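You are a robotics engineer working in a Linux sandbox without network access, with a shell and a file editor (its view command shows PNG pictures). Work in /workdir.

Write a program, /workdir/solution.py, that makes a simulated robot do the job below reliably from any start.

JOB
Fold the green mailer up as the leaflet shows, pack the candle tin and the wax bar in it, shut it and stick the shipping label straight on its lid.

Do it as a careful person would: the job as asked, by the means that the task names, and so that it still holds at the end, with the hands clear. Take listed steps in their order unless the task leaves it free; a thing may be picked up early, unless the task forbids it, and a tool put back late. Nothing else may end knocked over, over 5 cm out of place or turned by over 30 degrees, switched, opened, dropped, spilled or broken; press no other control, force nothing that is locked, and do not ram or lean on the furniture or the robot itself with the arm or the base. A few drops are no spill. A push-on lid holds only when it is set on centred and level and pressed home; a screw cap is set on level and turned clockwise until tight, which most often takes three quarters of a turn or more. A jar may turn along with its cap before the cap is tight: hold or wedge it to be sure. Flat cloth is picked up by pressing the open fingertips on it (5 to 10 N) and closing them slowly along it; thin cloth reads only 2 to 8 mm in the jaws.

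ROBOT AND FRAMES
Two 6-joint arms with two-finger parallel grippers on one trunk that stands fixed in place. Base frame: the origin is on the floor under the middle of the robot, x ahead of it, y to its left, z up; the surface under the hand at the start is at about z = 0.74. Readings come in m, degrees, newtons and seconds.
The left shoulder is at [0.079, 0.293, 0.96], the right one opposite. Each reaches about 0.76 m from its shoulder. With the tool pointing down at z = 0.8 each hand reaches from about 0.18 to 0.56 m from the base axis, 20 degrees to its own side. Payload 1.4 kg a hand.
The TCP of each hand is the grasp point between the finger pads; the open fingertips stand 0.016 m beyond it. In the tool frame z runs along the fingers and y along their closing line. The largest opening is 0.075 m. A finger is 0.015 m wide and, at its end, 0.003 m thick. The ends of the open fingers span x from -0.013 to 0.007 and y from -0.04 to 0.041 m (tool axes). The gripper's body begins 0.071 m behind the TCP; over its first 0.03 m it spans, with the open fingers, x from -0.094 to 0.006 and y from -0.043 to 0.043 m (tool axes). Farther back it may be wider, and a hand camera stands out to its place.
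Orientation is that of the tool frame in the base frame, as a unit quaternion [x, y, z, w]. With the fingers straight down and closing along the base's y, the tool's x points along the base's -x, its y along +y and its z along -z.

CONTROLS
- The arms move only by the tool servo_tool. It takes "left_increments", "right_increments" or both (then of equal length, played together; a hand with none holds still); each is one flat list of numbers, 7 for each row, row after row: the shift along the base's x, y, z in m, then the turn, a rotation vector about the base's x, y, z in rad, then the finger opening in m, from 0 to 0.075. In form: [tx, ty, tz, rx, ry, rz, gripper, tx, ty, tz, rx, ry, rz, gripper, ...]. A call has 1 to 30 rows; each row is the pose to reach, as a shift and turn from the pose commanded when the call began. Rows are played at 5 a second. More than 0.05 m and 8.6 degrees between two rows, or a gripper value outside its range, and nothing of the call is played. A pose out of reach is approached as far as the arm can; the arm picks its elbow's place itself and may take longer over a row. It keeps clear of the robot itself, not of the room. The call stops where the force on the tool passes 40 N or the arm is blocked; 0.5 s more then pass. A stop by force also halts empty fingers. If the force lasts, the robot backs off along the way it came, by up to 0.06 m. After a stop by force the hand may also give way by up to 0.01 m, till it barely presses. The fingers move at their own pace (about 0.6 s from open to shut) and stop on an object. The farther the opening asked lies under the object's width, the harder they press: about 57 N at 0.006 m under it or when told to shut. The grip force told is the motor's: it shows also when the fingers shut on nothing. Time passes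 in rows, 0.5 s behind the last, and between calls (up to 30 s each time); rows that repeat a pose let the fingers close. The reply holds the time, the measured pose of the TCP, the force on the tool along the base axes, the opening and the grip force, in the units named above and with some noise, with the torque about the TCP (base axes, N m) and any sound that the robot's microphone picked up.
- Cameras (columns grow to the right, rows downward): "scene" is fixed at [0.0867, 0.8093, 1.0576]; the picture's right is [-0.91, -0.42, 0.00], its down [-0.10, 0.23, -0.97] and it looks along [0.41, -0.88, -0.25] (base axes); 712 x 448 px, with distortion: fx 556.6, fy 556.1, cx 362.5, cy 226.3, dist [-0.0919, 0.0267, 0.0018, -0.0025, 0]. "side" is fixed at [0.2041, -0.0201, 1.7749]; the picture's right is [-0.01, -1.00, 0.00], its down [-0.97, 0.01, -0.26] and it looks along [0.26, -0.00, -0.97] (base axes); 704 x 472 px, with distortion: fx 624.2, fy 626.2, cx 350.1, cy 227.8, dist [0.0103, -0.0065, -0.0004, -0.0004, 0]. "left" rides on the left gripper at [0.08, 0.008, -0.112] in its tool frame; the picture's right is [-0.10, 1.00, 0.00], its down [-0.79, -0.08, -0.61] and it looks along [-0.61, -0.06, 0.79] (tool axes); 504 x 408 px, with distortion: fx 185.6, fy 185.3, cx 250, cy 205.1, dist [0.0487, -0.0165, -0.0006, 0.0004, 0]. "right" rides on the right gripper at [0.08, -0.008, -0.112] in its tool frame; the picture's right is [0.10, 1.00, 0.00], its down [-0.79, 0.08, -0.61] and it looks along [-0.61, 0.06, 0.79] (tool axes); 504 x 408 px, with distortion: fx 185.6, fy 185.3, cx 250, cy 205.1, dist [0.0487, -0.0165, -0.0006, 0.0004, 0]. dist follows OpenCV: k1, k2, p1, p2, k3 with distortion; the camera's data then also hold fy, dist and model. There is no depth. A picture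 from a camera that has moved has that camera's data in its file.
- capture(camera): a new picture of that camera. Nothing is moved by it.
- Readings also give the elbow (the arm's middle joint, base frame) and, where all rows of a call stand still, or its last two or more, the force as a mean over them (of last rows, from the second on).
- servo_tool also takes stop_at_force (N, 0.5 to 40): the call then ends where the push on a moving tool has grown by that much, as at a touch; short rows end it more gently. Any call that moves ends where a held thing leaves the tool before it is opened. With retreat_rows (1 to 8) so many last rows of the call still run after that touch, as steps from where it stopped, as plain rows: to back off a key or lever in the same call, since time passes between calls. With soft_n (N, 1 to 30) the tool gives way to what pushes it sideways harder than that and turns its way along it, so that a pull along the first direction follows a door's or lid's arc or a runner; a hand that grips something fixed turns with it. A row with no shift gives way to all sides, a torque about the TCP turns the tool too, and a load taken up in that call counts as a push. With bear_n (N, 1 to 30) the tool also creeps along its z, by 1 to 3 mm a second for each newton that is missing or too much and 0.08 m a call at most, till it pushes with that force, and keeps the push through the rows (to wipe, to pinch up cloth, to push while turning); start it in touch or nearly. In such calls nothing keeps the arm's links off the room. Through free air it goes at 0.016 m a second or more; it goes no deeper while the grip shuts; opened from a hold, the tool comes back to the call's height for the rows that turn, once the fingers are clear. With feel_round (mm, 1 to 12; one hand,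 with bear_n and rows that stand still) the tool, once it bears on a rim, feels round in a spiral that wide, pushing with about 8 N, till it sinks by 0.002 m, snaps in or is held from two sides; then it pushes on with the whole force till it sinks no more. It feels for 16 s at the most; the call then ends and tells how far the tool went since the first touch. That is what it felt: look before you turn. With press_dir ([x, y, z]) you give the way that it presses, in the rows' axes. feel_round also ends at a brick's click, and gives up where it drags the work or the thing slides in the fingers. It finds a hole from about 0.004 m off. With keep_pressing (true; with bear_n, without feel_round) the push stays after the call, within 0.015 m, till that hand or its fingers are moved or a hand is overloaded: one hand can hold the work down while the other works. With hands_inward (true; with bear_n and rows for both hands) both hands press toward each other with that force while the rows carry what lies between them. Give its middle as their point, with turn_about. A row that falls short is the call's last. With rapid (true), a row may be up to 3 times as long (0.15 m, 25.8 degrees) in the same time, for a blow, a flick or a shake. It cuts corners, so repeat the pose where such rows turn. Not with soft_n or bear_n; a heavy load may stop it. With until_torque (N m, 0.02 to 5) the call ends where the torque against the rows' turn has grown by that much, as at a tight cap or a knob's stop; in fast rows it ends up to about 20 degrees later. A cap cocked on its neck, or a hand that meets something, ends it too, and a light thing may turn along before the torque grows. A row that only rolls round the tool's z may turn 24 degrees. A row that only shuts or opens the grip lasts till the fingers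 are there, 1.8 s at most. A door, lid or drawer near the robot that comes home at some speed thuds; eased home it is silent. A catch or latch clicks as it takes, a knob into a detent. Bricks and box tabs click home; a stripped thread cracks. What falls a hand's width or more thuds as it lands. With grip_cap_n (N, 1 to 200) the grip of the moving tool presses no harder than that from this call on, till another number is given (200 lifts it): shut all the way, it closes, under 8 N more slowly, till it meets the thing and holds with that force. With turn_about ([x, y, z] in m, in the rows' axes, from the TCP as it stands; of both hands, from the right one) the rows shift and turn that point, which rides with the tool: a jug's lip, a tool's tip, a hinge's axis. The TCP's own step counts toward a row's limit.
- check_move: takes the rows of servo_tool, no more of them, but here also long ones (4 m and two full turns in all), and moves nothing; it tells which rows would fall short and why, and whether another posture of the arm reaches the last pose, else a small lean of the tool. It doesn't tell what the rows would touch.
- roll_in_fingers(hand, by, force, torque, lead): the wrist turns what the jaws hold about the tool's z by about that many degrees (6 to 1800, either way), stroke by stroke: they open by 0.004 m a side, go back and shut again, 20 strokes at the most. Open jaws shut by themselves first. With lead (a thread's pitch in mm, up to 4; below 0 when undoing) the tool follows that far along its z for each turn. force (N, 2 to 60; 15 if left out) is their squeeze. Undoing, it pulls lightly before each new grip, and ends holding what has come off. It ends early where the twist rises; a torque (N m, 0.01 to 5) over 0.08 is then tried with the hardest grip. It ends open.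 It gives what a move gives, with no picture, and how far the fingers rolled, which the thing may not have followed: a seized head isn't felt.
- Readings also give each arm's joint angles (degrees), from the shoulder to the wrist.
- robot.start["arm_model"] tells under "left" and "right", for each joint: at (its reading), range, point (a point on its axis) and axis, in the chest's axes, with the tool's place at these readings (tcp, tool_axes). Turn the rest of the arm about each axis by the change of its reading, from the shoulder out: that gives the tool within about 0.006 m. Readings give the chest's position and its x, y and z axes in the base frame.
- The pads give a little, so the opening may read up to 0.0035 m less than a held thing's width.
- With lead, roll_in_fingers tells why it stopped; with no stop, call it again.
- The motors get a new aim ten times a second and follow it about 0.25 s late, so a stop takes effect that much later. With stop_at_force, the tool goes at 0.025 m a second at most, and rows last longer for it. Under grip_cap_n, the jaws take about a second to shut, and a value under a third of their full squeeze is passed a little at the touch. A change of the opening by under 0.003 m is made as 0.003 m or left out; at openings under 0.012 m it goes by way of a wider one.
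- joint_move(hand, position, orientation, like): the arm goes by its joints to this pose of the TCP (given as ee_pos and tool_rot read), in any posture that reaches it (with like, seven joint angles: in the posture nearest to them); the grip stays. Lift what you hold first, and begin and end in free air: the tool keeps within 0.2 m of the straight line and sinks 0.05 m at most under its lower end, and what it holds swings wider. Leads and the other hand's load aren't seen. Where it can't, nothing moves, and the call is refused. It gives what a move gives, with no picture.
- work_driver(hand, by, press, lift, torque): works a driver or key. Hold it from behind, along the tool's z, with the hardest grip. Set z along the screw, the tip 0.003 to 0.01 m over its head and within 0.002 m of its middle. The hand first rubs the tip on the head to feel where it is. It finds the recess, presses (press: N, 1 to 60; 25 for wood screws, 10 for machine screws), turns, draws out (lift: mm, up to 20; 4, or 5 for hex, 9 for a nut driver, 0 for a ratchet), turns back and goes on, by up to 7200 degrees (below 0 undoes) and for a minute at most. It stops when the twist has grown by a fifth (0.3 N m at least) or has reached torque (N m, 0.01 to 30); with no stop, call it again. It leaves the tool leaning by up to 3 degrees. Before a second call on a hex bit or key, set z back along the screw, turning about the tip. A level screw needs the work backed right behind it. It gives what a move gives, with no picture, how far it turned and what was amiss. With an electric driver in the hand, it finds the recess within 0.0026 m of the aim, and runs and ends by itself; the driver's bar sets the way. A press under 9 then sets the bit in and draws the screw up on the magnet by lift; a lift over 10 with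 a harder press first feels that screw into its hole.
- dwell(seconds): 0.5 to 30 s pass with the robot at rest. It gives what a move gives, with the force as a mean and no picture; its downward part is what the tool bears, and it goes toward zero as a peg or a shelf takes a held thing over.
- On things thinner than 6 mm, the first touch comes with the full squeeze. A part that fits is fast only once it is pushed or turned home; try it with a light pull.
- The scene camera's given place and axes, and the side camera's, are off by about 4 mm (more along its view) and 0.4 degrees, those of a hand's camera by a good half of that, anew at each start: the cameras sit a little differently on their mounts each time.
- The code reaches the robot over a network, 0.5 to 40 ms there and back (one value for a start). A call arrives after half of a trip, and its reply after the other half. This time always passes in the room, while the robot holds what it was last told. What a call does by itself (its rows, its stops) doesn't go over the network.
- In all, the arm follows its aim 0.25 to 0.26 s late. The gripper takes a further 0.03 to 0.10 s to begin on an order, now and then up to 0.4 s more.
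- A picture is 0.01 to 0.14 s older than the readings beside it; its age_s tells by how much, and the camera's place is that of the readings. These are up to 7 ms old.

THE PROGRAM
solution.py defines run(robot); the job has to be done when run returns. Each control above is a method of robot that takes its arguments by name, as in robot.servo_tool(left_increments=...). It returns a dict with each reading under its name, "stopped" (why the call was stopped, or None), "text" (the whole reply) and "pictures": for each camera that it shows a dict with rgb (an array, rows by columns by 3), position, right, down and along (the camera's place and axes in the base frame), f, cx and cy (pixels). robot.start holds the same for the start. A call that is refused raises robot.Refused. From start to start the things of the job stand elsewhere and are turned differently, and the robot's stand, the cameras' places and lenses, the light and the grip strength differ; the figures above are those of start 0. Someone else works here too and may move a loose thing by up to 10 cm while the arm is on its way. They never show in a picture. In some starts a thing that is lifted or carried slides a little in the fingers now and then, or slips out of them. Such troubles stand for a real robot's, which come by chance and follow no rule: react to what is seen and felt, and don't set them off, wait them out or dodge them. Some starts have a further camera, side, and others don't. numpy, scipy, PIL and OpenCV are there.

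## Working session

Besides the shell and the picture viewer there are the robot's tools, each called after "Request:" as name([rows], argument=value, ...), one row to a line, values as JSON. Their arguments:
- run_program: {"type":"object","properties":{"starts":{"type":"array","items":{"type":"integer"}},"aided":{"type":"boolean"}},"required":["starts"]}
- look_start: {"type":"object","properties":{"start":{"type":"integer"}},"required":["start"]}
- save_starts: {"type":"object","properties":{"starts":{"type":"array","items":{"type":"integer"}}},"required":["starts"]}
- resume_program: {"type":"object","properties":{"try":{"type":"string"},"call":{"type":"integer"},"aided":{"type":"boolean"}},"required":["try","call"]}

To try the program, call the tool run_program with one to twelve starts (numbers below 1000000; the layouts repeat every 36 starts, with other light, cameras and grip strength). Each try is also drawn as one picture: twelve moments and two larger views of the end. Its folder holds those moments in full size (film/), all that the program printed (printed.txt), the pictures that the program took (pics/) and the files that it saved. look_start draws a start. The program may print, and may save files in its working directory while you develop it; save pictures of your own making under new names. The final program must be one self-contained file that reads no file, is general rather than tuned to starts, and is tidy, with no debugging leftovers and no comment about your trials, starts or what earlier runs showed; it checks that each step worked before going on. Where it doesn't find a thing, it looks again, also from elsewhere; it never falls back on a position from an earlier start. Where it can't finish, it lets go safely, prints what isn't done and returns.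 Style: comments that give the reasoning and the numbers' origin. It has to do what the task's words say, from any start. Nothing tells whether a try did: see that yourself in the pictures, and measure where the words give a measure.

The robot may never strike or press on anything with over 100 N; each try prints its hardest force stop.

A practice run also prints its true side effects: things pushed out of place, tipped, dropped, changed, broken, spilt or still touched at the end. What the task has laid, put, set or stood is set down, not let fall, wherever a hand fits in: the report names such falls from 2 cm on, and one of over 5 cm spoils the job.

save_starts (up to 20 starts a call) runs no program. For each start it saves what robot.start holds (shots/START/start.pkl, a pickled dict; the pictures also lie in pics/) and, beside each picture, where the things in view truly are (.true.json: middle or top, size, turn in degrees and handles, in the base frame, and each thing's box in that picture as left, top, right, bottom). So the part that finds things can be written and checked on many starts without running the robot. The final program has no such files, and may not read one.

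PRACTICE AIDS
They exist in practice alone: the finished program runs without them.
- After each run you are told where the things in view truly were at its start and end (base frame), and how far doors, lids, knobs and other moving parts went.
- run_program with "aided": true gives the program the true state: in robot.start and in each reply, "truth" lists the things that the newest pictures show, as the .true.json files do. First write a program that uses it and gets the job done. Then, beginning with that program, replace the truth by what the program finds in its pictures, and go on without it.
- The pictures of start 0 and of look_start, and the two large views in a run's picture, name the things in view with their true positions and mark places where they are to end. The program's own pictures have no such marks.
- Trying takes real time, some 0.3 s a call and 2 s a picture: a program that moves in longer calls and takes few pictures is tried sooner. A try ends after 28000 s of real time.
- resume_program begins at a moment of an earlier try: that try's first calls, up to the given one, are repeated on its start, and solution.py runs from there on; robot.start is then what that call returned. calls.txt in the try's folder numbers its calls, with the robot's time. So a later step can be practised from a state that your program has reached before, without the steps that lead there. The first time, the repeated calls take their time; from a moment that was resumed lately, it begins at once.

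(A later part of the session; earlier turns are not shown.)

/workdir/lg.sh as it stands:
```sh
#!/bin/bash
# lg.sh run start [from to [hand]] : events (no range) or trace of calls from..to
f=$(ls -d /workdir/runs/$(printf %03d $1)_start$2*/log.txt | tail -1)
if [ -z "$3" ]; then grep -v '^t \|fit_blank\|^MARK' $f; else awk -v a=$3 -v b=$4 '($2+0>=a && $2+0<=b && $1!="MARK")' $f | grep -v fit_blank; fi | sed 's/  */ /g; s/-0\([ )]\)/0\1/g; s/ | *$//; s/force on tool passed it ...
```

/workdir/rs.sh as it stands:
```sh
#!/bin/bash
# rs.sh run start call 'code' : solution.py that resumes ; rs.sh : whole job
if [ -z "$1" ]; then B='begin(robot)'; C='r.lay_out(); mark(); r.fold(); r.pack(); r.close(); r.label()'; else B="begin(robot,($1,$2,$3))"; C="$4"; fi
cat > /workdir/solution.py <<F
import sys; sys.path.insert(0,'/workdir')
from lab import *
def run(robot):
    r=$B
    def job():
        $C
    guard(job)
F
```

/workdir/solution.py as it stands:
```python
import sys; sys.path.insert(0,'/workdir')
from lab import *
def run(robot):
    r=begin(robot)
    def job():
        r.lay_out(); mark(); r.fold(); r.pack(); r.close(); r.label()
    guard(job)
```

Request:
run_program(starts=[1,2,3,4], aided=true)

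```text
start 1: the program ran to its end; ended at 682 s after 631 calls; force stops 1, the hardest at 40 N; side effects: none; picture: runs/090_start1/film.png
truly, at the start (base frame, m): green mailer middle [0.48, -0.019, 0.741], turned -75.0 degrees; candle tin middle [0.321, 0.145, 0.75], turned -89.0 degrees; green mailer inside top [0.484, -0.018, 0.743], turned -75.0 degrees; wax bar middle [0.619, 0.284, 0.749], turned -50.0 degrees; shipping label middle [0.607, -0.335, 0.815], turned -103.0 degrees; green mailer left front ear middle [0.378, 0.067, 0.741], turned to -0.0 degrees (shut 90.0, open 0.0); green mailer left wall top middle [0.439, 0.135, 0.741], turned to -0.0 degrees (shut 90.0, open 0.0); green mailer left inner wall middle [0.43, 0.168, 0.741], turned to -0.0 degrees (shut 90.0, open 0.0); green mailer left outer wall middle [0.448, 0.101, 0.741], turned to -0.0 degrees (shut 90.0, open 0.0); green mailer front wall middle [0.405, -0.039, 0.741], turned to 0.0 degrees (shut 90.0, open 0.0); green mailer right front ear middle [0.435, -0.145, 0.741], turned to -0.0 degrees (shut 90.0, open 0.0); green mailer left back ear middle [0.525, 0.107, 0.741], turned to 0.0 degrees (shut 90.0, open 0.0); green mailer back wall middle [0.556, 0.001, 0.741], turned to -0.0 degrees (shut 90.0, open 0.0); green mailer right outer wall middle [0.513, -0.14, 0.741], turned to -0.0 degrees (shut 90.0, open 0.0); green mailer right wall top middle [0.522, -0.174, 0.741], turned to -0.0 degrees (shut 90.0, open 0.0); green mailer right inner wall middle [0.531, -0.206, 0.741], turned to -0.0 degrees (shut 90.0, open 0.0)
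truly, at the end (base frame, m): green mailer middle [0.45, 0.021, 0.741], turned -88.0 degrees; candle tin middle [0.454, -0.008, 0.753], turned -88.0 degrees; wax bar middle [0.455, 0.055, 0.752], turned 2.0 degrees; shipping label middle [0.607, -0.335, 0.815], turned -103.0 degrees; green mailer tuck flap middle [0.403, 0.019, 0.876], turned to -12.4 degrees (shut 90.0, open 0.0); green mailer lid middle [0.459, 0.021, 0.83], turned to 54.1 degrees (shut 90.0, open 0.0); green mailer left wall top middle [0.447, 0.111, 0.804], turned to 94.3 degrees (shut 90.0, open 0.0); green mailer left lid wing middle [0.443, 0.102, 0.811], turned to 91.3 degrees (shut 90.0, open 0.0); green mailer left outer wall middle [0.446, 0.114, 0.773], turned to 89.6 degrees (shut 90.0, open 0.0); green mailer left front ear middle [0.42, 0.11, 0.771], turned to 89.4 degrees (shut 90.0, open 0.0); green mailer right lid wing middle [0.45, -0.061, 0.811], turned to 91.7 degrees (shut 90.0, open 0.0); green mailer front wall middle [0.404, 0.019, 0.773], turned to 89.9 degrees (shut 90.0, open 0.0); green mailer left inner wall middle [0.447, 0.107, 0.773], turned to 85.1 degrees (shut 90.0, open 0.0); green mailer right wall top middle [0.454, -0.069, 0.805], turned to 79.7 degrees (shut 90.0, open 0.0); green mailer right front ear middle [0.428, -0.071, 0.771], turned to 89.4 degrees (shut 90.0, open 0.0); green mailer right inner wall middle [0.454, -0.066, 0.775], turned to 99.5 degrees (shut 90.0, open 0.0)
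truly, parts that move: green mailer left front ear turns from 90 (shut) to 0 (open) degrees: -0 at the start, -0 to 155.4 on the way, 89.4 at the end; green mailer left wall top turns from 90 (shut) to 0 (open) degrees: -0 at the start, -0 to 101.1 on the way, 94.3 at the end; green mailer left inner wall turns from 90 (shut) to 0 (open) degrees: -0 at the start, -0 to 110.8 on the way, 85.1 at the end; green mailer left outer wall turns from 90 (shut) to 0 (open) degrees: -0 at the start, -0.1 to 90.6 on the way, 89.6 at the end; green mailer front wall turns from 90 (shut) to 0 (open) degrees: 0 at the start, -26.2 to 112.3 on the way, 89.9 at the end; green mailer right front ear turns from 90 (shut) to 0 (open) degrees: -0 at the start, -0 to 147.4 on the way, 89.4 at the end; green mailer left back ear turns from 90 (shut) to 0 (open) degrees: 0 at the start, 0 to 100.3 on the way, 89.9 at the end; green mailer back wall turns from 90 (shut) to 0 (open) degrees: -0 at the start, -0 to 116.2 on the way, 91.2 at the end

start 2: the program ran to its end; ended at 703 s after 616 calls; force stops 0; side effects: none; picture: runs/090_start2/film.png
truly, at the start (base frame, m): green mailer middle [0.474, -0.016, 0.741], turned -78.0 degrees; candle tin middle [0.685, 0.241, 0.75], turned -6.0 degrees; green mailer inside top [0.478, -0.015, 0.743], turned -78.0 degrees; wax bar middle [0.546, 0.28, 0.749], turned 140.0 degrees; shipping label middle [0.536, -0.326, 0.815], turned -71.0 degrees; green mailer front wall middle [0.398, -0.032, 0.741], turned to 0.0 degrees (shut 90.0, open 0.0); green mailer right front ear middle [0.423, -0.139, 0.741], turned to -0.0 degrees (shut 90.0, open 0.0); green mailer right outer wall middle [0.501, -0.138, 0.741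], turned to -0.0 degrees (shut 90.0, open 0.0); green mailer left front ear middle [0.377, 0.076, 0.741], turned to -0.0 degrees (shut 90.0, open 0.0); green mailer right wall top middle [0.508, -0.172, 0.741], turned to -0.0 degrees (shut 90.0, open 0.0); green mailer right inner wall middle [0.515, -0.205, 0.741], turned to -0.0 degrees (shut 90.0, open 0.0); green mailer left outer wall middle [0.448, 0.106, 0.741], turned to -0.0 degrees (shut 90.0, open 0.0); green mailer right back ear middle [0.572, -0.107, 0.741], turned to 0.0 degrees (shut 90.0, open 0.0); green mailer back wall middle [0.551, 0.001, 0.741], turned to -0.0 degrees (shut 90.0, open 0.0); green mailer left wall top middle [0.441, 0.141, 0.741], turned to -0.0 degrees (shut 90.0, open 0.0); green mailer left back ear middle [0.526, 0.108, 0.741], turned to 0.0 degrees (shut 90.0, open 0.0)
truly, at the end (base frame, m): green mailer middle [0.469, 0.008, 0.741], turned -84.0 degrees; candle tin middle [0.477, -0.022, 0.753], turned -15.0 degrees; wax bar middle [0.467, 0.045, 0.752], turned -173.0 degrees; shipping label middle [0.536, -0.326, 0.815], turned -71.0 degrees; green mailer tuck flap middle [0.419, 0.003, 0.844], turned to 68.4 degrees (shut 90.0, open 0.0); green mailer lid middle [0.478, 0.009, 0.832], turned to 51.9 degrees (shut 90.0, open 0.0); green mailer left wall top middle [0.459, 0.098, 0.805], turned to 80.3 degrees (shut 90.0, open 0.0); green mailer left outer wall middle [0.459, 0.101, 0.773], turned to 89.6 degrees (shut 90.0, open 0.0); green mailer left lid wing middle [0.456, 0.089, 0.813], turned to 89.8 degrees (shut 90.0, open 0.0); green mailer left inner wall middle [0.46, 0.094, 0.775], turned to 99.0 degrees (shut 90.0, open 0.0); green mailer right lid wing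 middle [0.473, -0.074, 0.813], turned to 91.2 degrees (shut 90.0, open 0.0); green mailer front wall middle [0.423, 0.003, 0.773], turned to 90.9 degrees (shut 90.0, open 0.0); green mailer right wall top middle [0.478, -0.082, 0.805], turned to 79.8 degrees (shut 90.0, open 0.0); green mailer right front ear middle [0.452, -0.084, 0.771], turned to 89.4 degrees (shut 90.0, open 0.0); green mailer right inner wall middle [0.477, -0.078, 0.775], turned to 99.4 degrees (shut 90.0, open 0.0); green mailer right outer wall middle [0.478, -0.085, 0.773], turned to 89.7 degrees (shut 90.0, open 0.0)
truly, parts that move: green mailer front wall turns from 90 (shut) to 0 (open) degrees: 0 at the start, -24.4 to 112 on the way, 90.9 at the end; green mailer right front ear turns from 90 (shut) to 0 (open) degrees: -0 at the start, -0 to 142.2 on the way, 89.4 at the end; green mailer right outer wall turns from 90 (shut) to 0 (open) degrees: -0 at the start, -7.1 to 90.4 on the way, 89.7 at the end; green mailer left front ear turns from 90 (shut) to 0 (open) degrees: -0 at the start, -17.2 to 157.6 on the way, 89.4 at the end; green mailer right wall top turns from 90 (shut) to 0 (open) degrees: -0 at the start, -0 to 98.3 on the way, 79.8 at the end; green mailer right inner wall turns from 90 (shut) to 0 (open) degrees: -0 at the start, -0 to 111 on the way, 99.4 at the end; green mailer left outer wall turns from 90 (shut) to 0 (open) degrees: -0 at the start, -1.1 to 91.1 on the way, 89.6 at the end; green mailer right back ear turns from 90 (shut) to 0 (open) degrees: 0 at the start, -0.6 to 134.3 on the way, 89.4 at the end

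start 3: the program ran to its end; ended at 757 s after 724 calls; force stops 0; side effects: none; picture: runs/090_start3/film.png
truly, at the start (base frame, m): green mailer middle [0.276, 0.021, 0.741], turned -102.0 degrees; candle tin middle [0.39, 0.376, 0.75], turned 152.0 degrees; green mailer inside top [0.28, 0.02, 0.743], turned -102.0 degrees; wax bar middle [0.567, 0.325, 0.749], turned -54.0 degrees; shipping label middle [0.455, -0.239, 0.815], turned -81.0 degrees; folded teal t-shirt middle [0.392, 0.585, 0.771], turned -89.0 degrees; folded blue t-shirt middle [0.395, 0.589, 0.75], turned -91.0 degrees; green mailer right outer wall middle [0.249, -0.101, 0.741], turned to -0.0 degrees (shut 90.0, open 0.0); green mailer right back ear middle [0.327, -0.103, 0.741], turned to 0.0 degrees (shut 90.0, open 0.0); green mailer back wall middle [0.352, 0.004, 0.741], turned to -0.0 degrees (shut 90.0, open 0.0); green mailer right front ear middle [0.177, -0.07, 0.741], turned to -0.0 degrees (shut 90.0, open 0.0); green mailer front wall middle [0.2, 0.038, 0.741], turned to -0.0 degrees (shut 90.0, open 0.0); green mailer right wall top middle [0.241, -0.135, 0.741], turned to -0.0 degrees (shut 90.0, open 0.0); green mailer right inner wall middle [0.234, -0.168, 0.741], turned to -0.0 degrees (shut 90.0, open 0.0); green mailer right lid wing middle [0.403, -0.114, 0.741], turned to 0.0 degrees (shut 90.0, open 0.0); green mailer lid middle [0.427, -0.012, 0.741], turned to -0.0 degrees (shut 90.0, open 0.0)
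truly, at the end (base frame, m): green mailer middle [0.446, 0.024, 0.741], turned -91.0 degrees; shipping label middle [0.447, 0.002, 0.804], turned -95.0 degrees; green mailer lid middle [0.446, 0.024, 0.802], turned to 91.5 degrees (shut 90.0, open 0.0); green mailer back wall middle [0.492, 0.023, 0.773], turned to 91.2 degrees (shut 90.0, open 0.0); green mailer front wall middle [0.399, 0.025, 0.773], turned to 89.2 degrees (shut 90.0, open 0.0); green mailer tuck flap middle [0.402, 0.025, 0.772], turned to 88.1 degrees (shut 90.0, open 0.0); green mailer left wall top middle [0.448, 0.115, 0.805], turned to 80.4 degrees (shut 90.0, open 0.0); green mailer right wall top middle [0.444, -0.066, 0.805], turned to 79.4 degrees (shut 90.0, open 0.0); green mailer right front ear middle [0.418, -0.065, 0.772], turned to 89.4 degrees (shut 90.0, open 0.0); green mailer left lid wing middle [0.45, 0.107, 0.78], turned to 89.1 degrees (shut 90.0, open 0.0); green mailer right lid wing middle [0.447, -0.058, 0.78], turned to 89.1 degrees (shut 90.0, open 0.0); green mailer left inner wall middle [0.448, 0.111, 0.775], turned to 98.8 degrees (shut 90.0, open 0.0); green mailer right inner wall middle [0.445, -0.062, 0.775], turned to 99.9 degrees (shut 90.0, open 0.0); green mailer right outer wall middle [0.444, -0.069, 0.773], turned to 89.6 degrees (shut 90.0, open 0.0); green mailer left outer wall middle [0.448, 0.118, 0.773], turned to 89.6 degrees (shut 90.0, open 0.0); green mailer left front ear middle [0.421, 0.115, 0.772], turned to 89.4 degrees (shut 90.0, open 0.0)
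truly, parts that move: green mailer right outer wall turns from 90 (shut) to 0 (open) degrees: -0 at the start, -7 to 90.4 on the way, 89.6 at the end; green mailer right back ear turns from 90 (shut) to 0 (open) degrees: 0 at the start, -1.2 to 138.2 on the way, 89.4 at the end; green mailer back wall turns from 90 (shut) to 0 (open) degrees: -0 at the start, -0.1 to 115.9 on the way, 91.2 at the end; green mailer right front ear turns from 90 (shut) to 0 (open) degrees: -0 at the start, -0 to 155.2 on the way, 89.4 at the end; green mailer front wall turns from 90 (shut) to 0 (open) degrees: -0 at the start, -26.6 to 112.5 on the way, 89.2 at the end; green mailer right wall top turns from 90 (shut) to 0 (open) degrees: -0 at the start, -0 to 98.5 on the way, 79.4 at the end; green mailer right inner wall turns from 90 (shut) to 0 (open) degrees: -0 at the start, -0 to 109.6 on the way, 99.9 at the end; green mailer right lid wing turns from 90 (shut) to 0 (open) degrees: 0 at the start, 0 to 172 on the way, 89.1 at the end

start 4: the program ran to its end; ended at 650 s after 575 calls; force stops 0; side effects: none; picture: runs/090_start4/film.png
truly, at the start (base frame, m): green mailer middle [0.385, -0.056, 0.741], turned -77.0 degrees; candle tin middle [0.568, 0.266, 0.75], turned -43.0 degrees; green mailer inside top [0.389, -0.055, 0.743], turned -77.0 degrees; wax bar middle [0.467, 0.167, 0.749], turned -134.0 degrees; shipping label middle [0.548, -0.305, 0.815], turned -124.0 degrees; green mailer left inner wall middle [0.34, 0.132, 0.741], turned to -0.0 degrees (shut 90.0, open 0.0); green mailer left wall top middle [0.348, 0.099, 0.741], turned to -0.0 degrees (shut 90.0, open 0.0); green mailer right outer wall middle [0.414, -0.178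, 0.741], turned to -0.0 degrees (shut 90.0, open 0.0); green mailer right front ear middle [0.336, -0.181, 0.741], turned to -0.0 degrees (shut 90.0, open 0.0); green mailer right wall top middle [0.422, -0.212, 0.741], turned to -0.0 degrees (shut 90.0, open 0.0); green mailer left outer wall middle [0.356, 0.065, 0.741], turned to -0.0 degrees (shut 90.0, open 0.0); green mailer right inner wall middle [0.43, -0.245, 0.741], turned to -0.0 degrees (shut 90.0, open 0.0); green mailer left front ear middle [0.285, 0.033, 0.741], turned to -0.0 degrees (shut 90.0, open 0.0); green mailer right back ear middle [0.485, -0.146, 0.741], turned to 0.0 degrees (shut 90.0, open 0.0); green mailer left back ear middle [0.434, 0.069, 0.741], turned to 0.0 degrees (shut 90.0, open 0.0); green mailer front wall middle [0.309, -0.075, 0.741], turned to -0.0 degrees (shut 90.0, open 0.0)
truly, at the end (base frame, m): green mailer middle [0.442, 0.021, 0.741], turned -92.0 degrees; candle tin middle [0.457, -0.007, 0.753], turned -40.0 degrees; shipping label middle [0.548, -0.305, 0.815], turned -124.0 degrees; green mailer lid middle [0.443, 0.021, 0.812], turned to 79.7 degrees (shut 90.0, open 0.0); green mailer tuck flap middle [0.399, 0.022, 0.791], turned to 98.6 degrees (shut 90.0, open 0.0); green mailer left wall top middle [0.445, 0.111, 0.805], turned to 89.1 degrees (shut 90.0, open 0.0); green mailer front wall middle [0.396, 0.023, 0.773], turned to 89.2 degrees (shut 90.0, open 0.0); green mailer left lid wing middle [0.443, 0.103, 0.789], turned to 91.2 degrees (shut 90.0, open 0.0); green mailer left outer wall middle [0.445, 0.115, 0.773], turned to 89.6 degrees (shut 90.0, open 0.0); green mailer left inner wall middle [0.445, 0.107, 0.774], turned to 90.2 degrees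 (shut 90.0, open 0.0); green mailer right wall top middle [0.44, -0.069, 0.805], turned to 80.1 degrees (shut 90.0, open 0.0); green mailer right lid wing middle [0.438, -0.061, 0.789], turned to 89.9 degrees (shut 90.0, open 0.0); green mailer right front ear middle [0.413, -0.068, 0.772], turned to 89.4 degrees (shut 90.0, open 0.0); green mailer right inner wall middle [0.44, -0.065, 0.775], turned to 99.2 degrees (shut 90.0, open 0.0); green mailer right outer wall middle [0.44, -0.072, 0.773], turned to 89.6 degrees (shut 90.0, open 0.0); green mailer back wall middle [0.488, 0.02, 0.773], turned to 91.2 degrees (shut 90.0, open 0.0)
truly, parts that move: green mailer left inner wall turns from 90 (shut) to 0 (open) degrees: -0 at the start, -0 to 111.3 on the way, 90.2 at the end; green mailer left wall top turns from 90 (shut) to 0 (open) degrees: -0 at the start, -0 to 101.6 on the way, 89.1 at the end; green mailer right outer wall turns from 90 (shut) to 0 (open) degrees: -0 at the start, -7.6 to 90.4 on the way, 89.6 at the end; green mailer right front ear turns from 90 (shut) to 0 (open) degrees: -0 at the start, -0 to 147.4 on the way, 89.4 at the end; green mailer right wall top turns from 90 (shut) to 0 (open) degrees: -0 at the start, -0 to 98.8 on the way, 80.1 at the end; green mailer left outer wall turns from 90 (shut) to 0 (open) degrees: -0 at the start, -0 to 90.4 on the way, 89.6 at the end; green mailer right inner wall turns from 90 (shut) to 0 (open) degrees: -0 at the start, -0 to 105.7 on the way, 99.2 at the end; green mailer left front ear turns from 90 (shut) to 0 (open) degrees: -0 at the start, -0 to 153.4 on the way, 89.4 at the end
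```

```bash
cd /workdir
for s in 1 2 3 4; do echo "== $s"; ./lg.sh 90 $s | grep 'FAIL\|SEEK\|TROUBLE\|END\|sheet\|STOP.*F \|EXTRA.*reach\|chose.*tuck' | cut -c1-130; done
```

```text
== 1
 STOP 130 prise_ear:85 (left hand): F 40
 FAILED 130 the arm was stopped (stopped in row 10 (left hand): the force on the tool passed its limit ('prise_ear', 85)
 chose 600 tuck 50>122/53
 chose 631 lid 91>55/54 tuck 90>-18/-12
 FAILED 631 the lid did not stay shut ('require', 29)
TROUBLE the lid did not stay shut
== 2
 EXTRA 196 raise_back:199 {'left hand out of reach, approached as far as the arm can': "row 5 (row 5: the arm can't take that pose
 FAILED 205 the arm was stopped (stopped in row 14 (left hand): the arm was blocked; the commanded pos ('fold_ears', 226)
 SEEK 421 (0 0 0 0 0 -6)
 EXTRA 539 crease_wings:107 {'left hand out of reach, approached as far as the arm can': 'row 2 (row 2: joint 4 at its end (1 is a
 SEEK 585 (15 0 1 0 1 0)
 chose 585 tuck 50>56/43
 SEEK 616 (-15 -10 0 0 0 3)
 chose 616 lid 91>49/52 tuck 90>72/68
 FAILED 616 the lid did not stay shut ('require', 29)
TROUBLE the lid did not stay shut
== 3
 chose 585 tuck 50>50/53
 chose 621 lid 91>91/92 tuck 90>90/88
 sheet 0.8 (-2 7 6)
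END 724 lab(1 -23 64 -4) lid=92 tuck=88 F=89 B=91 Lwing=89 Rwing=89
== 4
 FAILED 18 the fingers missed the wax bar ('require', 29)
 SEEK 373 (-5 0 0 0 0 -6)
 chose 541 tuck 50>50/53
 chose 575 lid 91>79/80 tuck 90>90/99
 FAILED 575 the lid did not stay shut ('require', 29)
TROUBLE the lid did not stay shut
```

```bash
cd /workdir; ls; wc -l src/*.py; cat rs.sh lg.sh
```

```text
__pycache__
armfit.py
armfit2.py
cfit.py
cfit0.py
crops.py
dev.py
dry.py
exp_a.py
exp_b.py
exp_c.py
geo.py
ident.py
kin.py
kin0.py
lab.py
last.sh
lay.py
laymap.py
lg.sh
mont.py
pics
pnp0.py
replay.py
resid.py
rs.sh
runs
shots
show.sh
solution.py
spheres.pkl
src
start0
sub.py
summ.py
t_cal.py
t_col.py
t_crop.py
t_edge.py
t_find.py
t_fric.py
t_lab.py
t_lay.py
t_map.py
t_plan.py
t_range.py
t_reach.py
t_see.py
t_seek.py
t_stiff.py
t_top.py
t_wood.py
tips.py
v
  228 src/a_model.py
  373 src/b_see.py
  210 src/c_move.py
  326 src/d_layout.py
  385 src/e_fold.py
   56 src/f_pack.py
  134 src/g_shut.py
   86 src/h_label.py
 1798 total
#!/bin/bash
# rs.sh run start call 'code' : solution.py that resumes ; rs.sh : whole job
if [ -z "$1" ]; then B='begin(robot)'; C='r.lay_out(); mark(); r.fold(); r.pack(); r.close(); r.label()'; else B="begin(robot,($1,$2,$3))"; C="$4"; fi
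cat > /workdir/solution.py <<F
import sys; sys.path.insert(0,'/workdir')
from lab import *
def run(robot):
    r=$B
    def job():
        $C
    guard(job)
F
#!/bin/bash
# lg.sh run start [from to [hand]] : events (no range) or trace of calls from..to
f=$(ls -d /workdir/runs/$(printf %03d $1)_start$2*/log.txt | tail -1)
if [ -z "$3" ]; then grep -v '^t \|fit_blank\|^MARK' $f; else awk -v a=$3 -v b=$4 '($2+0>=a && $2+0<=b && $1!="MARK")' $f | grep -v fit_blank; fi | sed 's/  */ /g; s/-0\([ )]\)/0\1/g; s/ | *$//; s/force on tool passed its limit at/F/; s/^t //' | cut -c1-${CUT:-150}
```

```bash
cd /workdir; cat src/g_shut.py src/h_label.py
```

```text
# ------------------------------------------------------------------------------ shutting

class Shutting(Packing):

    def at_wing(self, hand, wing, gap, reach=30, lid=0, up=56, off=0):
        """The near fingertip on the outer face of a wing; the far one is behind the lid."""
        s = SIGN[hand]
        point = vec(-reach * sin(wing) + off * cos(wing), s * (82.5 + reach * cos(wing) + off * sin(wing)), up)
        return self.box().pose(vec(45, 0, 64.5) + rot(-lid * Y) @ point, tool(hand, 55, 0.7 * lid, 90), gap,
                               vec(-6, -s * gap / 2, 16))

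    def crease_wing(self, hand):
        """Push a wing round, then pinch it flat against the lid, so that it stays well folded."""
        self.move({hand: [self.at_wing(hand, 0, 20, 80, up=100), self.at_wing(hand, 0, 20, 75, off=25)]})
        self.settle({hand: self.at_wing(hand, 0, 20, off=25)}, 1)
        self.track({hand: [self.at_wing(hand, wing, gap, off=4) for wing, gap in (
            (0, 20), (30, 30), (60, 45), (90, 48), (120, 42), (145, 32), (165, 20), (174, 10))]})
        self.play({hand: [self.goal[hand]._replace(gap=0)]}, grip_cap_n=20)
        self.track({hand: [self.at_wing(hand, wing, gap, off=4) for wing, gap in ((150, 32), (120, 44), (90, 50), (60, 50))]})
        self.move({hand: [self.at_wing(hand, 20, 50, 60, up=70)]})
        self.belief.expect(f"{hand} wing", 92, 3)

    def at_tuck(self, hand, lid, tuck, reach, gap, ahead=None, side=0, press=0):
        """Fingertips so far along the tuck flap; side 1 means the near one, 0 their middle."""
        s, up = SIGN[hand], rot(-lid * Y) @ Z
        point = vec(45, s * 15, 64.5) + 89.5 * up + rot(-(lid + tuck) * Y) @ vec(3 * side, 0, reach)
        turn = tool(hand, 32, lid + tuck if ahead is None else ahead, 90)
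        return self.box().pose(point, turn, gap, vec(3 * side, -side * s * gap / 2, 16), -press * up)

    def hold_tuck(self, hand):
        """Steady the box by the tuck flap, and hold it upright."""
        def near(reach, ahead=0, gap=40):
            return self.at_tuck(hand, lid, tuck, reach, gap, min(lid + tuck + ahead, 75))

        lid, tuck = self.belief["lid"], self.belief["tuck"]
        self.move({hand: [self.box().pose((20, SIGN[hand] * 130, 240), tool(hand, 32, 15, 75), 40), near(85, 15)]})
        self.look(hand, *self.fixed, slid=3)
        self.track({hand: [near(70, 10), near(45, 4), near(22), near(22)]})
        self.play({hand: [self.goal[hand]._replace(gap=0)]}, grip_cap_n=30)
        require(self.has_card(hand), "the fingers missed the tuck flap")
        self.move({hand: [self.at_tuck(hand, 0, 0, 22, 0, press=3)]})
        for name in ("lid", "tuck"):
            self.belief.expect(name, 0, 3)

    def pin(self, hand):
        """Pin the box with one fingertip on a side wall and the other outside it, clear of the lid."""
        def corner(back):
            way = self.box().pose((-22, SIGN[hand] * 88, 67), tool(hand, 50), 12, vec(0, -SIGN[hand] * 6, 16))
            return way._replace(place=way.place - back * way.turn[:, 2])

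        self.move({hand: [corner(80), corner(25)]})
        self.look(hand, *self.fixed, slid=3, doubt=["left wing", "right wing"])
        require(min(self.belief["left wing"], self.belief["right wing"]) > 70, "a wing stayed out")
        self.track({hand: [corner(back) for back in (20, 12, 6, 2, 1)]})
        self.press(hand, 15, 1)

    def crease_tuck(self, hand):
        """Bend the held tuck flap over.  The wrist turns by 80 degrees; the lid leans back for the rest."""
        self.move({hand: [self.at_tuck(hand, lid, tuck, 22, 0) for lid, tuck in (
            (-4, 20), (-10, 45), (-16, 70), (-22, 92), (-28, 110))]}, step=10)
        self.move({hand: [self.at_tuck(hand, lid, tuck, 22, 0) for lid, tuck in ((-15, 85), (-4, 65), (3, 50))]}, step=10)
        self.leave(hand, 36, 60)
        self.belief.expect("tuck", 50, 8)
        self.belief.loosen("lid", 5)
        self.look(hand, *self.fixed, slid=4, doubt=["tuck"])
        mark()  #dbg

    def shut(self, hand):
        """Fold the tuck flap down, take it between the fingers with the lid, and bring both down.

        The flap's tip clears the front wall from 112 degrees on.  It is folded no more than that
        takes, since it is its spring that keeps the lid shut.
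        """
        s = SIGN[hand]

        def on_flap(lid, tuck, ahead, gap, above=0, load=(0, 0, 0)):
            turn, reach = rot(-lid * Y), np.interp(tuck, (55, 105), (37, 26))  # the finger slides at first
            point = vec(45, -s * 10, 64.5) + turn @ (89.5 * Z + rot(-tuck * Y) @ vec(2 + above, 0, reach))
            return self.box().pose(point, tool(hand, 32, ahead, 90), gap, vec(6, -s * gap / 2, 16), turn @ load)

        def clasp(lid):
            ahead = 5 + 0.55 * lid
            return on_flap(lid, 124, ahead, 25 / cos(lid - ahead), load=(-1.5 * (lid > 15), 0, -3.5))

        def on_lid(lid, ahead, gap):
            turn = rot(-lid * Y)
            return self.box().pose(vec(45, -s * 10, 64.5) + turn @ vec(3, 0, 64), tool(hand, 32, ahead, 90), gap,
                                   vec(0, s * gap / 2, 16), -2 * turn @ X)

        lid, tuck = self.belief["lid"], self.belief["tuck"]
        self.move({hand: [on_flap(lid, tuck, 12, 48, 30)]})
        self.track({hand: [on_flap(lid, tuck, 12, 48, above) for above in (15, 8, 4)]
                    + [on_flap(lid + 8 * share, tuck + (124 - tuck) * share, 10, 48, load=(1, 0, -3))
                       for share in np.linspace(0.2, 1, 6)]}, step=5)
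        self.track({hand: [clasp(a) for a in np.linspace(lid + 8, 66, 6)]}, 0.3, step=5)
        self.track({hand: [on_lid(71, 22, 40), on_lid(77, 8, 56), on_lid(83, 5, 62), on_lid(87, 5, 62)]}, 0.3)
        self.press(hand, 12)

    def crease_wings(self):
        """Each hand creases the wing on its side while the other holds the tuck flap; the right one last."""
        if self.belief["right wing"] < 70:
            self.move({R: [self.box().pose((0, -170, 200), tool(R, 30, 0, 60), 20)]})
            self.hold_tuck(L)
            self.crease_wing(R)
            self.leave(L)
            self.move({L: [self.box().pose((40, 170, 220), tool(L, 40, 10, 90), 20)]})
        self.hold_tuck(R)
        if self.belief["left wing"] < 70:
            self.crease_wing(L)
        mark()  #dbg

    def close_once(self):
        self.crease_wings()
        self.pin(L)
        self.crease_tuck(R)
        self.shut(R)
        self.robot.dwell(seconds=10)  # a crease that is held gives up some of its spring
        self.leave(R, 62)
        self.leave(L, 12)
        for name, angle in (("lid", 91), ("tuck", 90), ("left wing", 90), ("right wing", 90)):
            self.belief.expect(name, angle, 2)
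        self.look(L, R, *self.fixed, slid=3, doubt=["lid", "tuck"])
        require(self.belief["lid"] > 84 and self.belief["tuck"] > 75, "the lid did not stay shut")
        mark()  #dbg

    def see_lid(self):
        self.retire(L, R)
        self.look(L, R, *self.fixed, slid=6, doubt=["lid", "tuck", "left wing", "right wing"])

    def close(self):
        self.move({L: [self.box().pose((-30, 33, 180), tool(L, 0, 30), 40)]})
        attempt(self.close_once, self.see_lid, 1)


# ------------------------------------------------------------------------------ labelling

NEAR_END = vec(-27, 0, 0)  # the fingertips on the label: 12 mm into the 24 that overhang the feeder
ON_LID = (-1, -20)  # the label's middle, as the leaflet has it
LID = 67


class Job(Shutting):

    def at_label(self, spot, z, gap=0, u=0, ahead=None):
        """The right hand at the near end of a label whose middle is at this spot."""
        side, flattest = self.label_grip
        return spot.pose(NEAR_END + vec(u, 0, z), rot(side * Z) @ tool(R, 0, ahead or flattest, -90), gap)

    def choose_label_grip(self):
        """The flattest hold on the label that the wrist allows, at the feeder and over the lid.

        The hand may come from up to 45 degrees to the right; beyond that the fingers' broad backs
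        would meet the feeder.
        """
        def room(grip):
            self.label_grip = grip
            ways = [self.at_label(self.spots[LABEL], z, u=u) for u, z in ((0, 76), (-30, 76), (10, 115))]
            ways += [self.at_label(self.box().shifted(*ON_LID), z, u=u, ahead=71) for u, z in ((0, 72), (-20, 76))]
            return min(min(leeway(R, way) for way in ways), 6) * 5 + grip[1] - abs(grip[0] - 20) / 5

        self.label_grip = max([(side, ahead) for side in range(10, 46, 5) for ahead in range(46, 71, 4)], key=room)

    def take_label(self):
        """Pinch the end of the label that overhangs the feeder, and peel it off."""
        spot = self.spots[LABEL]
        x, y, _ = spot.at(-50, 0)
        self.move({R: [Frame(max(x, 345), y).pose((0, 0, 150), tool(R, 0, 20, -20), 60)]})
        spot = self.spots[LABEL] = self.locate(LABEL, [self.picture(R)], spot) or self.search(LABEL)
        self.choose_label_grip()
        self.move({R: [self.at_label(spot, 125, 32, -25, self.label_grip[1] - 10), self.at_label(spot, 100, 32, -30),
                       self.at_label(spot, 76, 32, -30)]})
        self.track({R: [self.at_label(spot, 76, 32, u) for u in (-30, -22, -12, -4, 0, 0)]})
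        self.track({R: [self.at_label(spot, 78)]}, grip_cap_n=20)
        self.track({R: [self.at_label(spot, z, 0, u) for u, z in ((1, 86), (4, 96), (8, 106), (10, 118), (10, 130))]})

    def label_in_hand(self):
        """(u, v, yaw) by which the held label is off the pose that the fingers should give it."""
        side, tip = self.label_grip[0], self.point(R)
        turn = np.array([self.point(R, TIP + axis) - tip for axis in (X, Y, Z)]).T
        turn = turn @ (rot(side * Z) @ tool(R, 0, 90, -90)).T
        score, *off = match([self.picture(L)], SHEET, tip - turn @ NEAR_END, turn, (14, 22), 1, np.arange(-25, 25.1))
        print('  sheet', round(score, 2), ints(off))  #dbg
        require(score > LEAST_SCORE[SHEET], "the label is not in the fingers")
        return off

    def stick_label(self):
        """Lay the label on the lid, hold it there with the left hand, let go, and press it all over."""
        def dab(u, v):
            self.settle({L: self.box().pose((u, v, LID + 8), tool(L, 20, 5), SHUT)}, 1)
            self.press(L, 8)

        def held(z, gap=0, back=0):
            way = self.at_label(spot, z, gap, ahead=71 - back / 3)
            return way._replace(place=way.place - back * way.turn[:, 2] * vec(1, 1, 0))

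        self.move({L: [self.box().pose((60, 60, 110), tool(L, 30, 10), 60)]})
        self.look(L, *self.fixed, slid=3)
        spot = self.box().shifted(*ON_LID)
        self.move({R: [self.at_label(spot, 135)]})
        self.track({R: [held(z) for z in (115, 108, 108)]})
        mark()  #dbg
        u, v, yaw = self.label_in_hand()
        spot = Frame(*spot.origin[:2], spot.yaw - yaw).shifted(-u, -v)
        self.track({R: [held(z) for z in (108, 108, 104, 100, 96, 90, 85, 80, 76, 73, 72)]})
        self.move({L: [self.box().pose((15, -15, 90), tool(L, 20, 5), SHUT)]})
        dab(15, -15)
        self.track({R: [held(72, 8), held(77, 16)] + [held(75, 16, back) for back in (6, 12, 20, 35)]})
        self.move({R: [held(110, 30, 70)]})
        for u, v in ((-10, -20), (-30, -20), (32, -20)):
            self.nudge(L, 8 * Z, load=0 * Z)
            dab(u, v)
        self.leave(L, SHUT)
        snap(L)  #dbg

    def label(self):
        self.move({R: [self.box().pose((-40, -140, 170), tool(R, 15, 5, 30), 60)]})
        self.take_label()
        self.stick_label()
```

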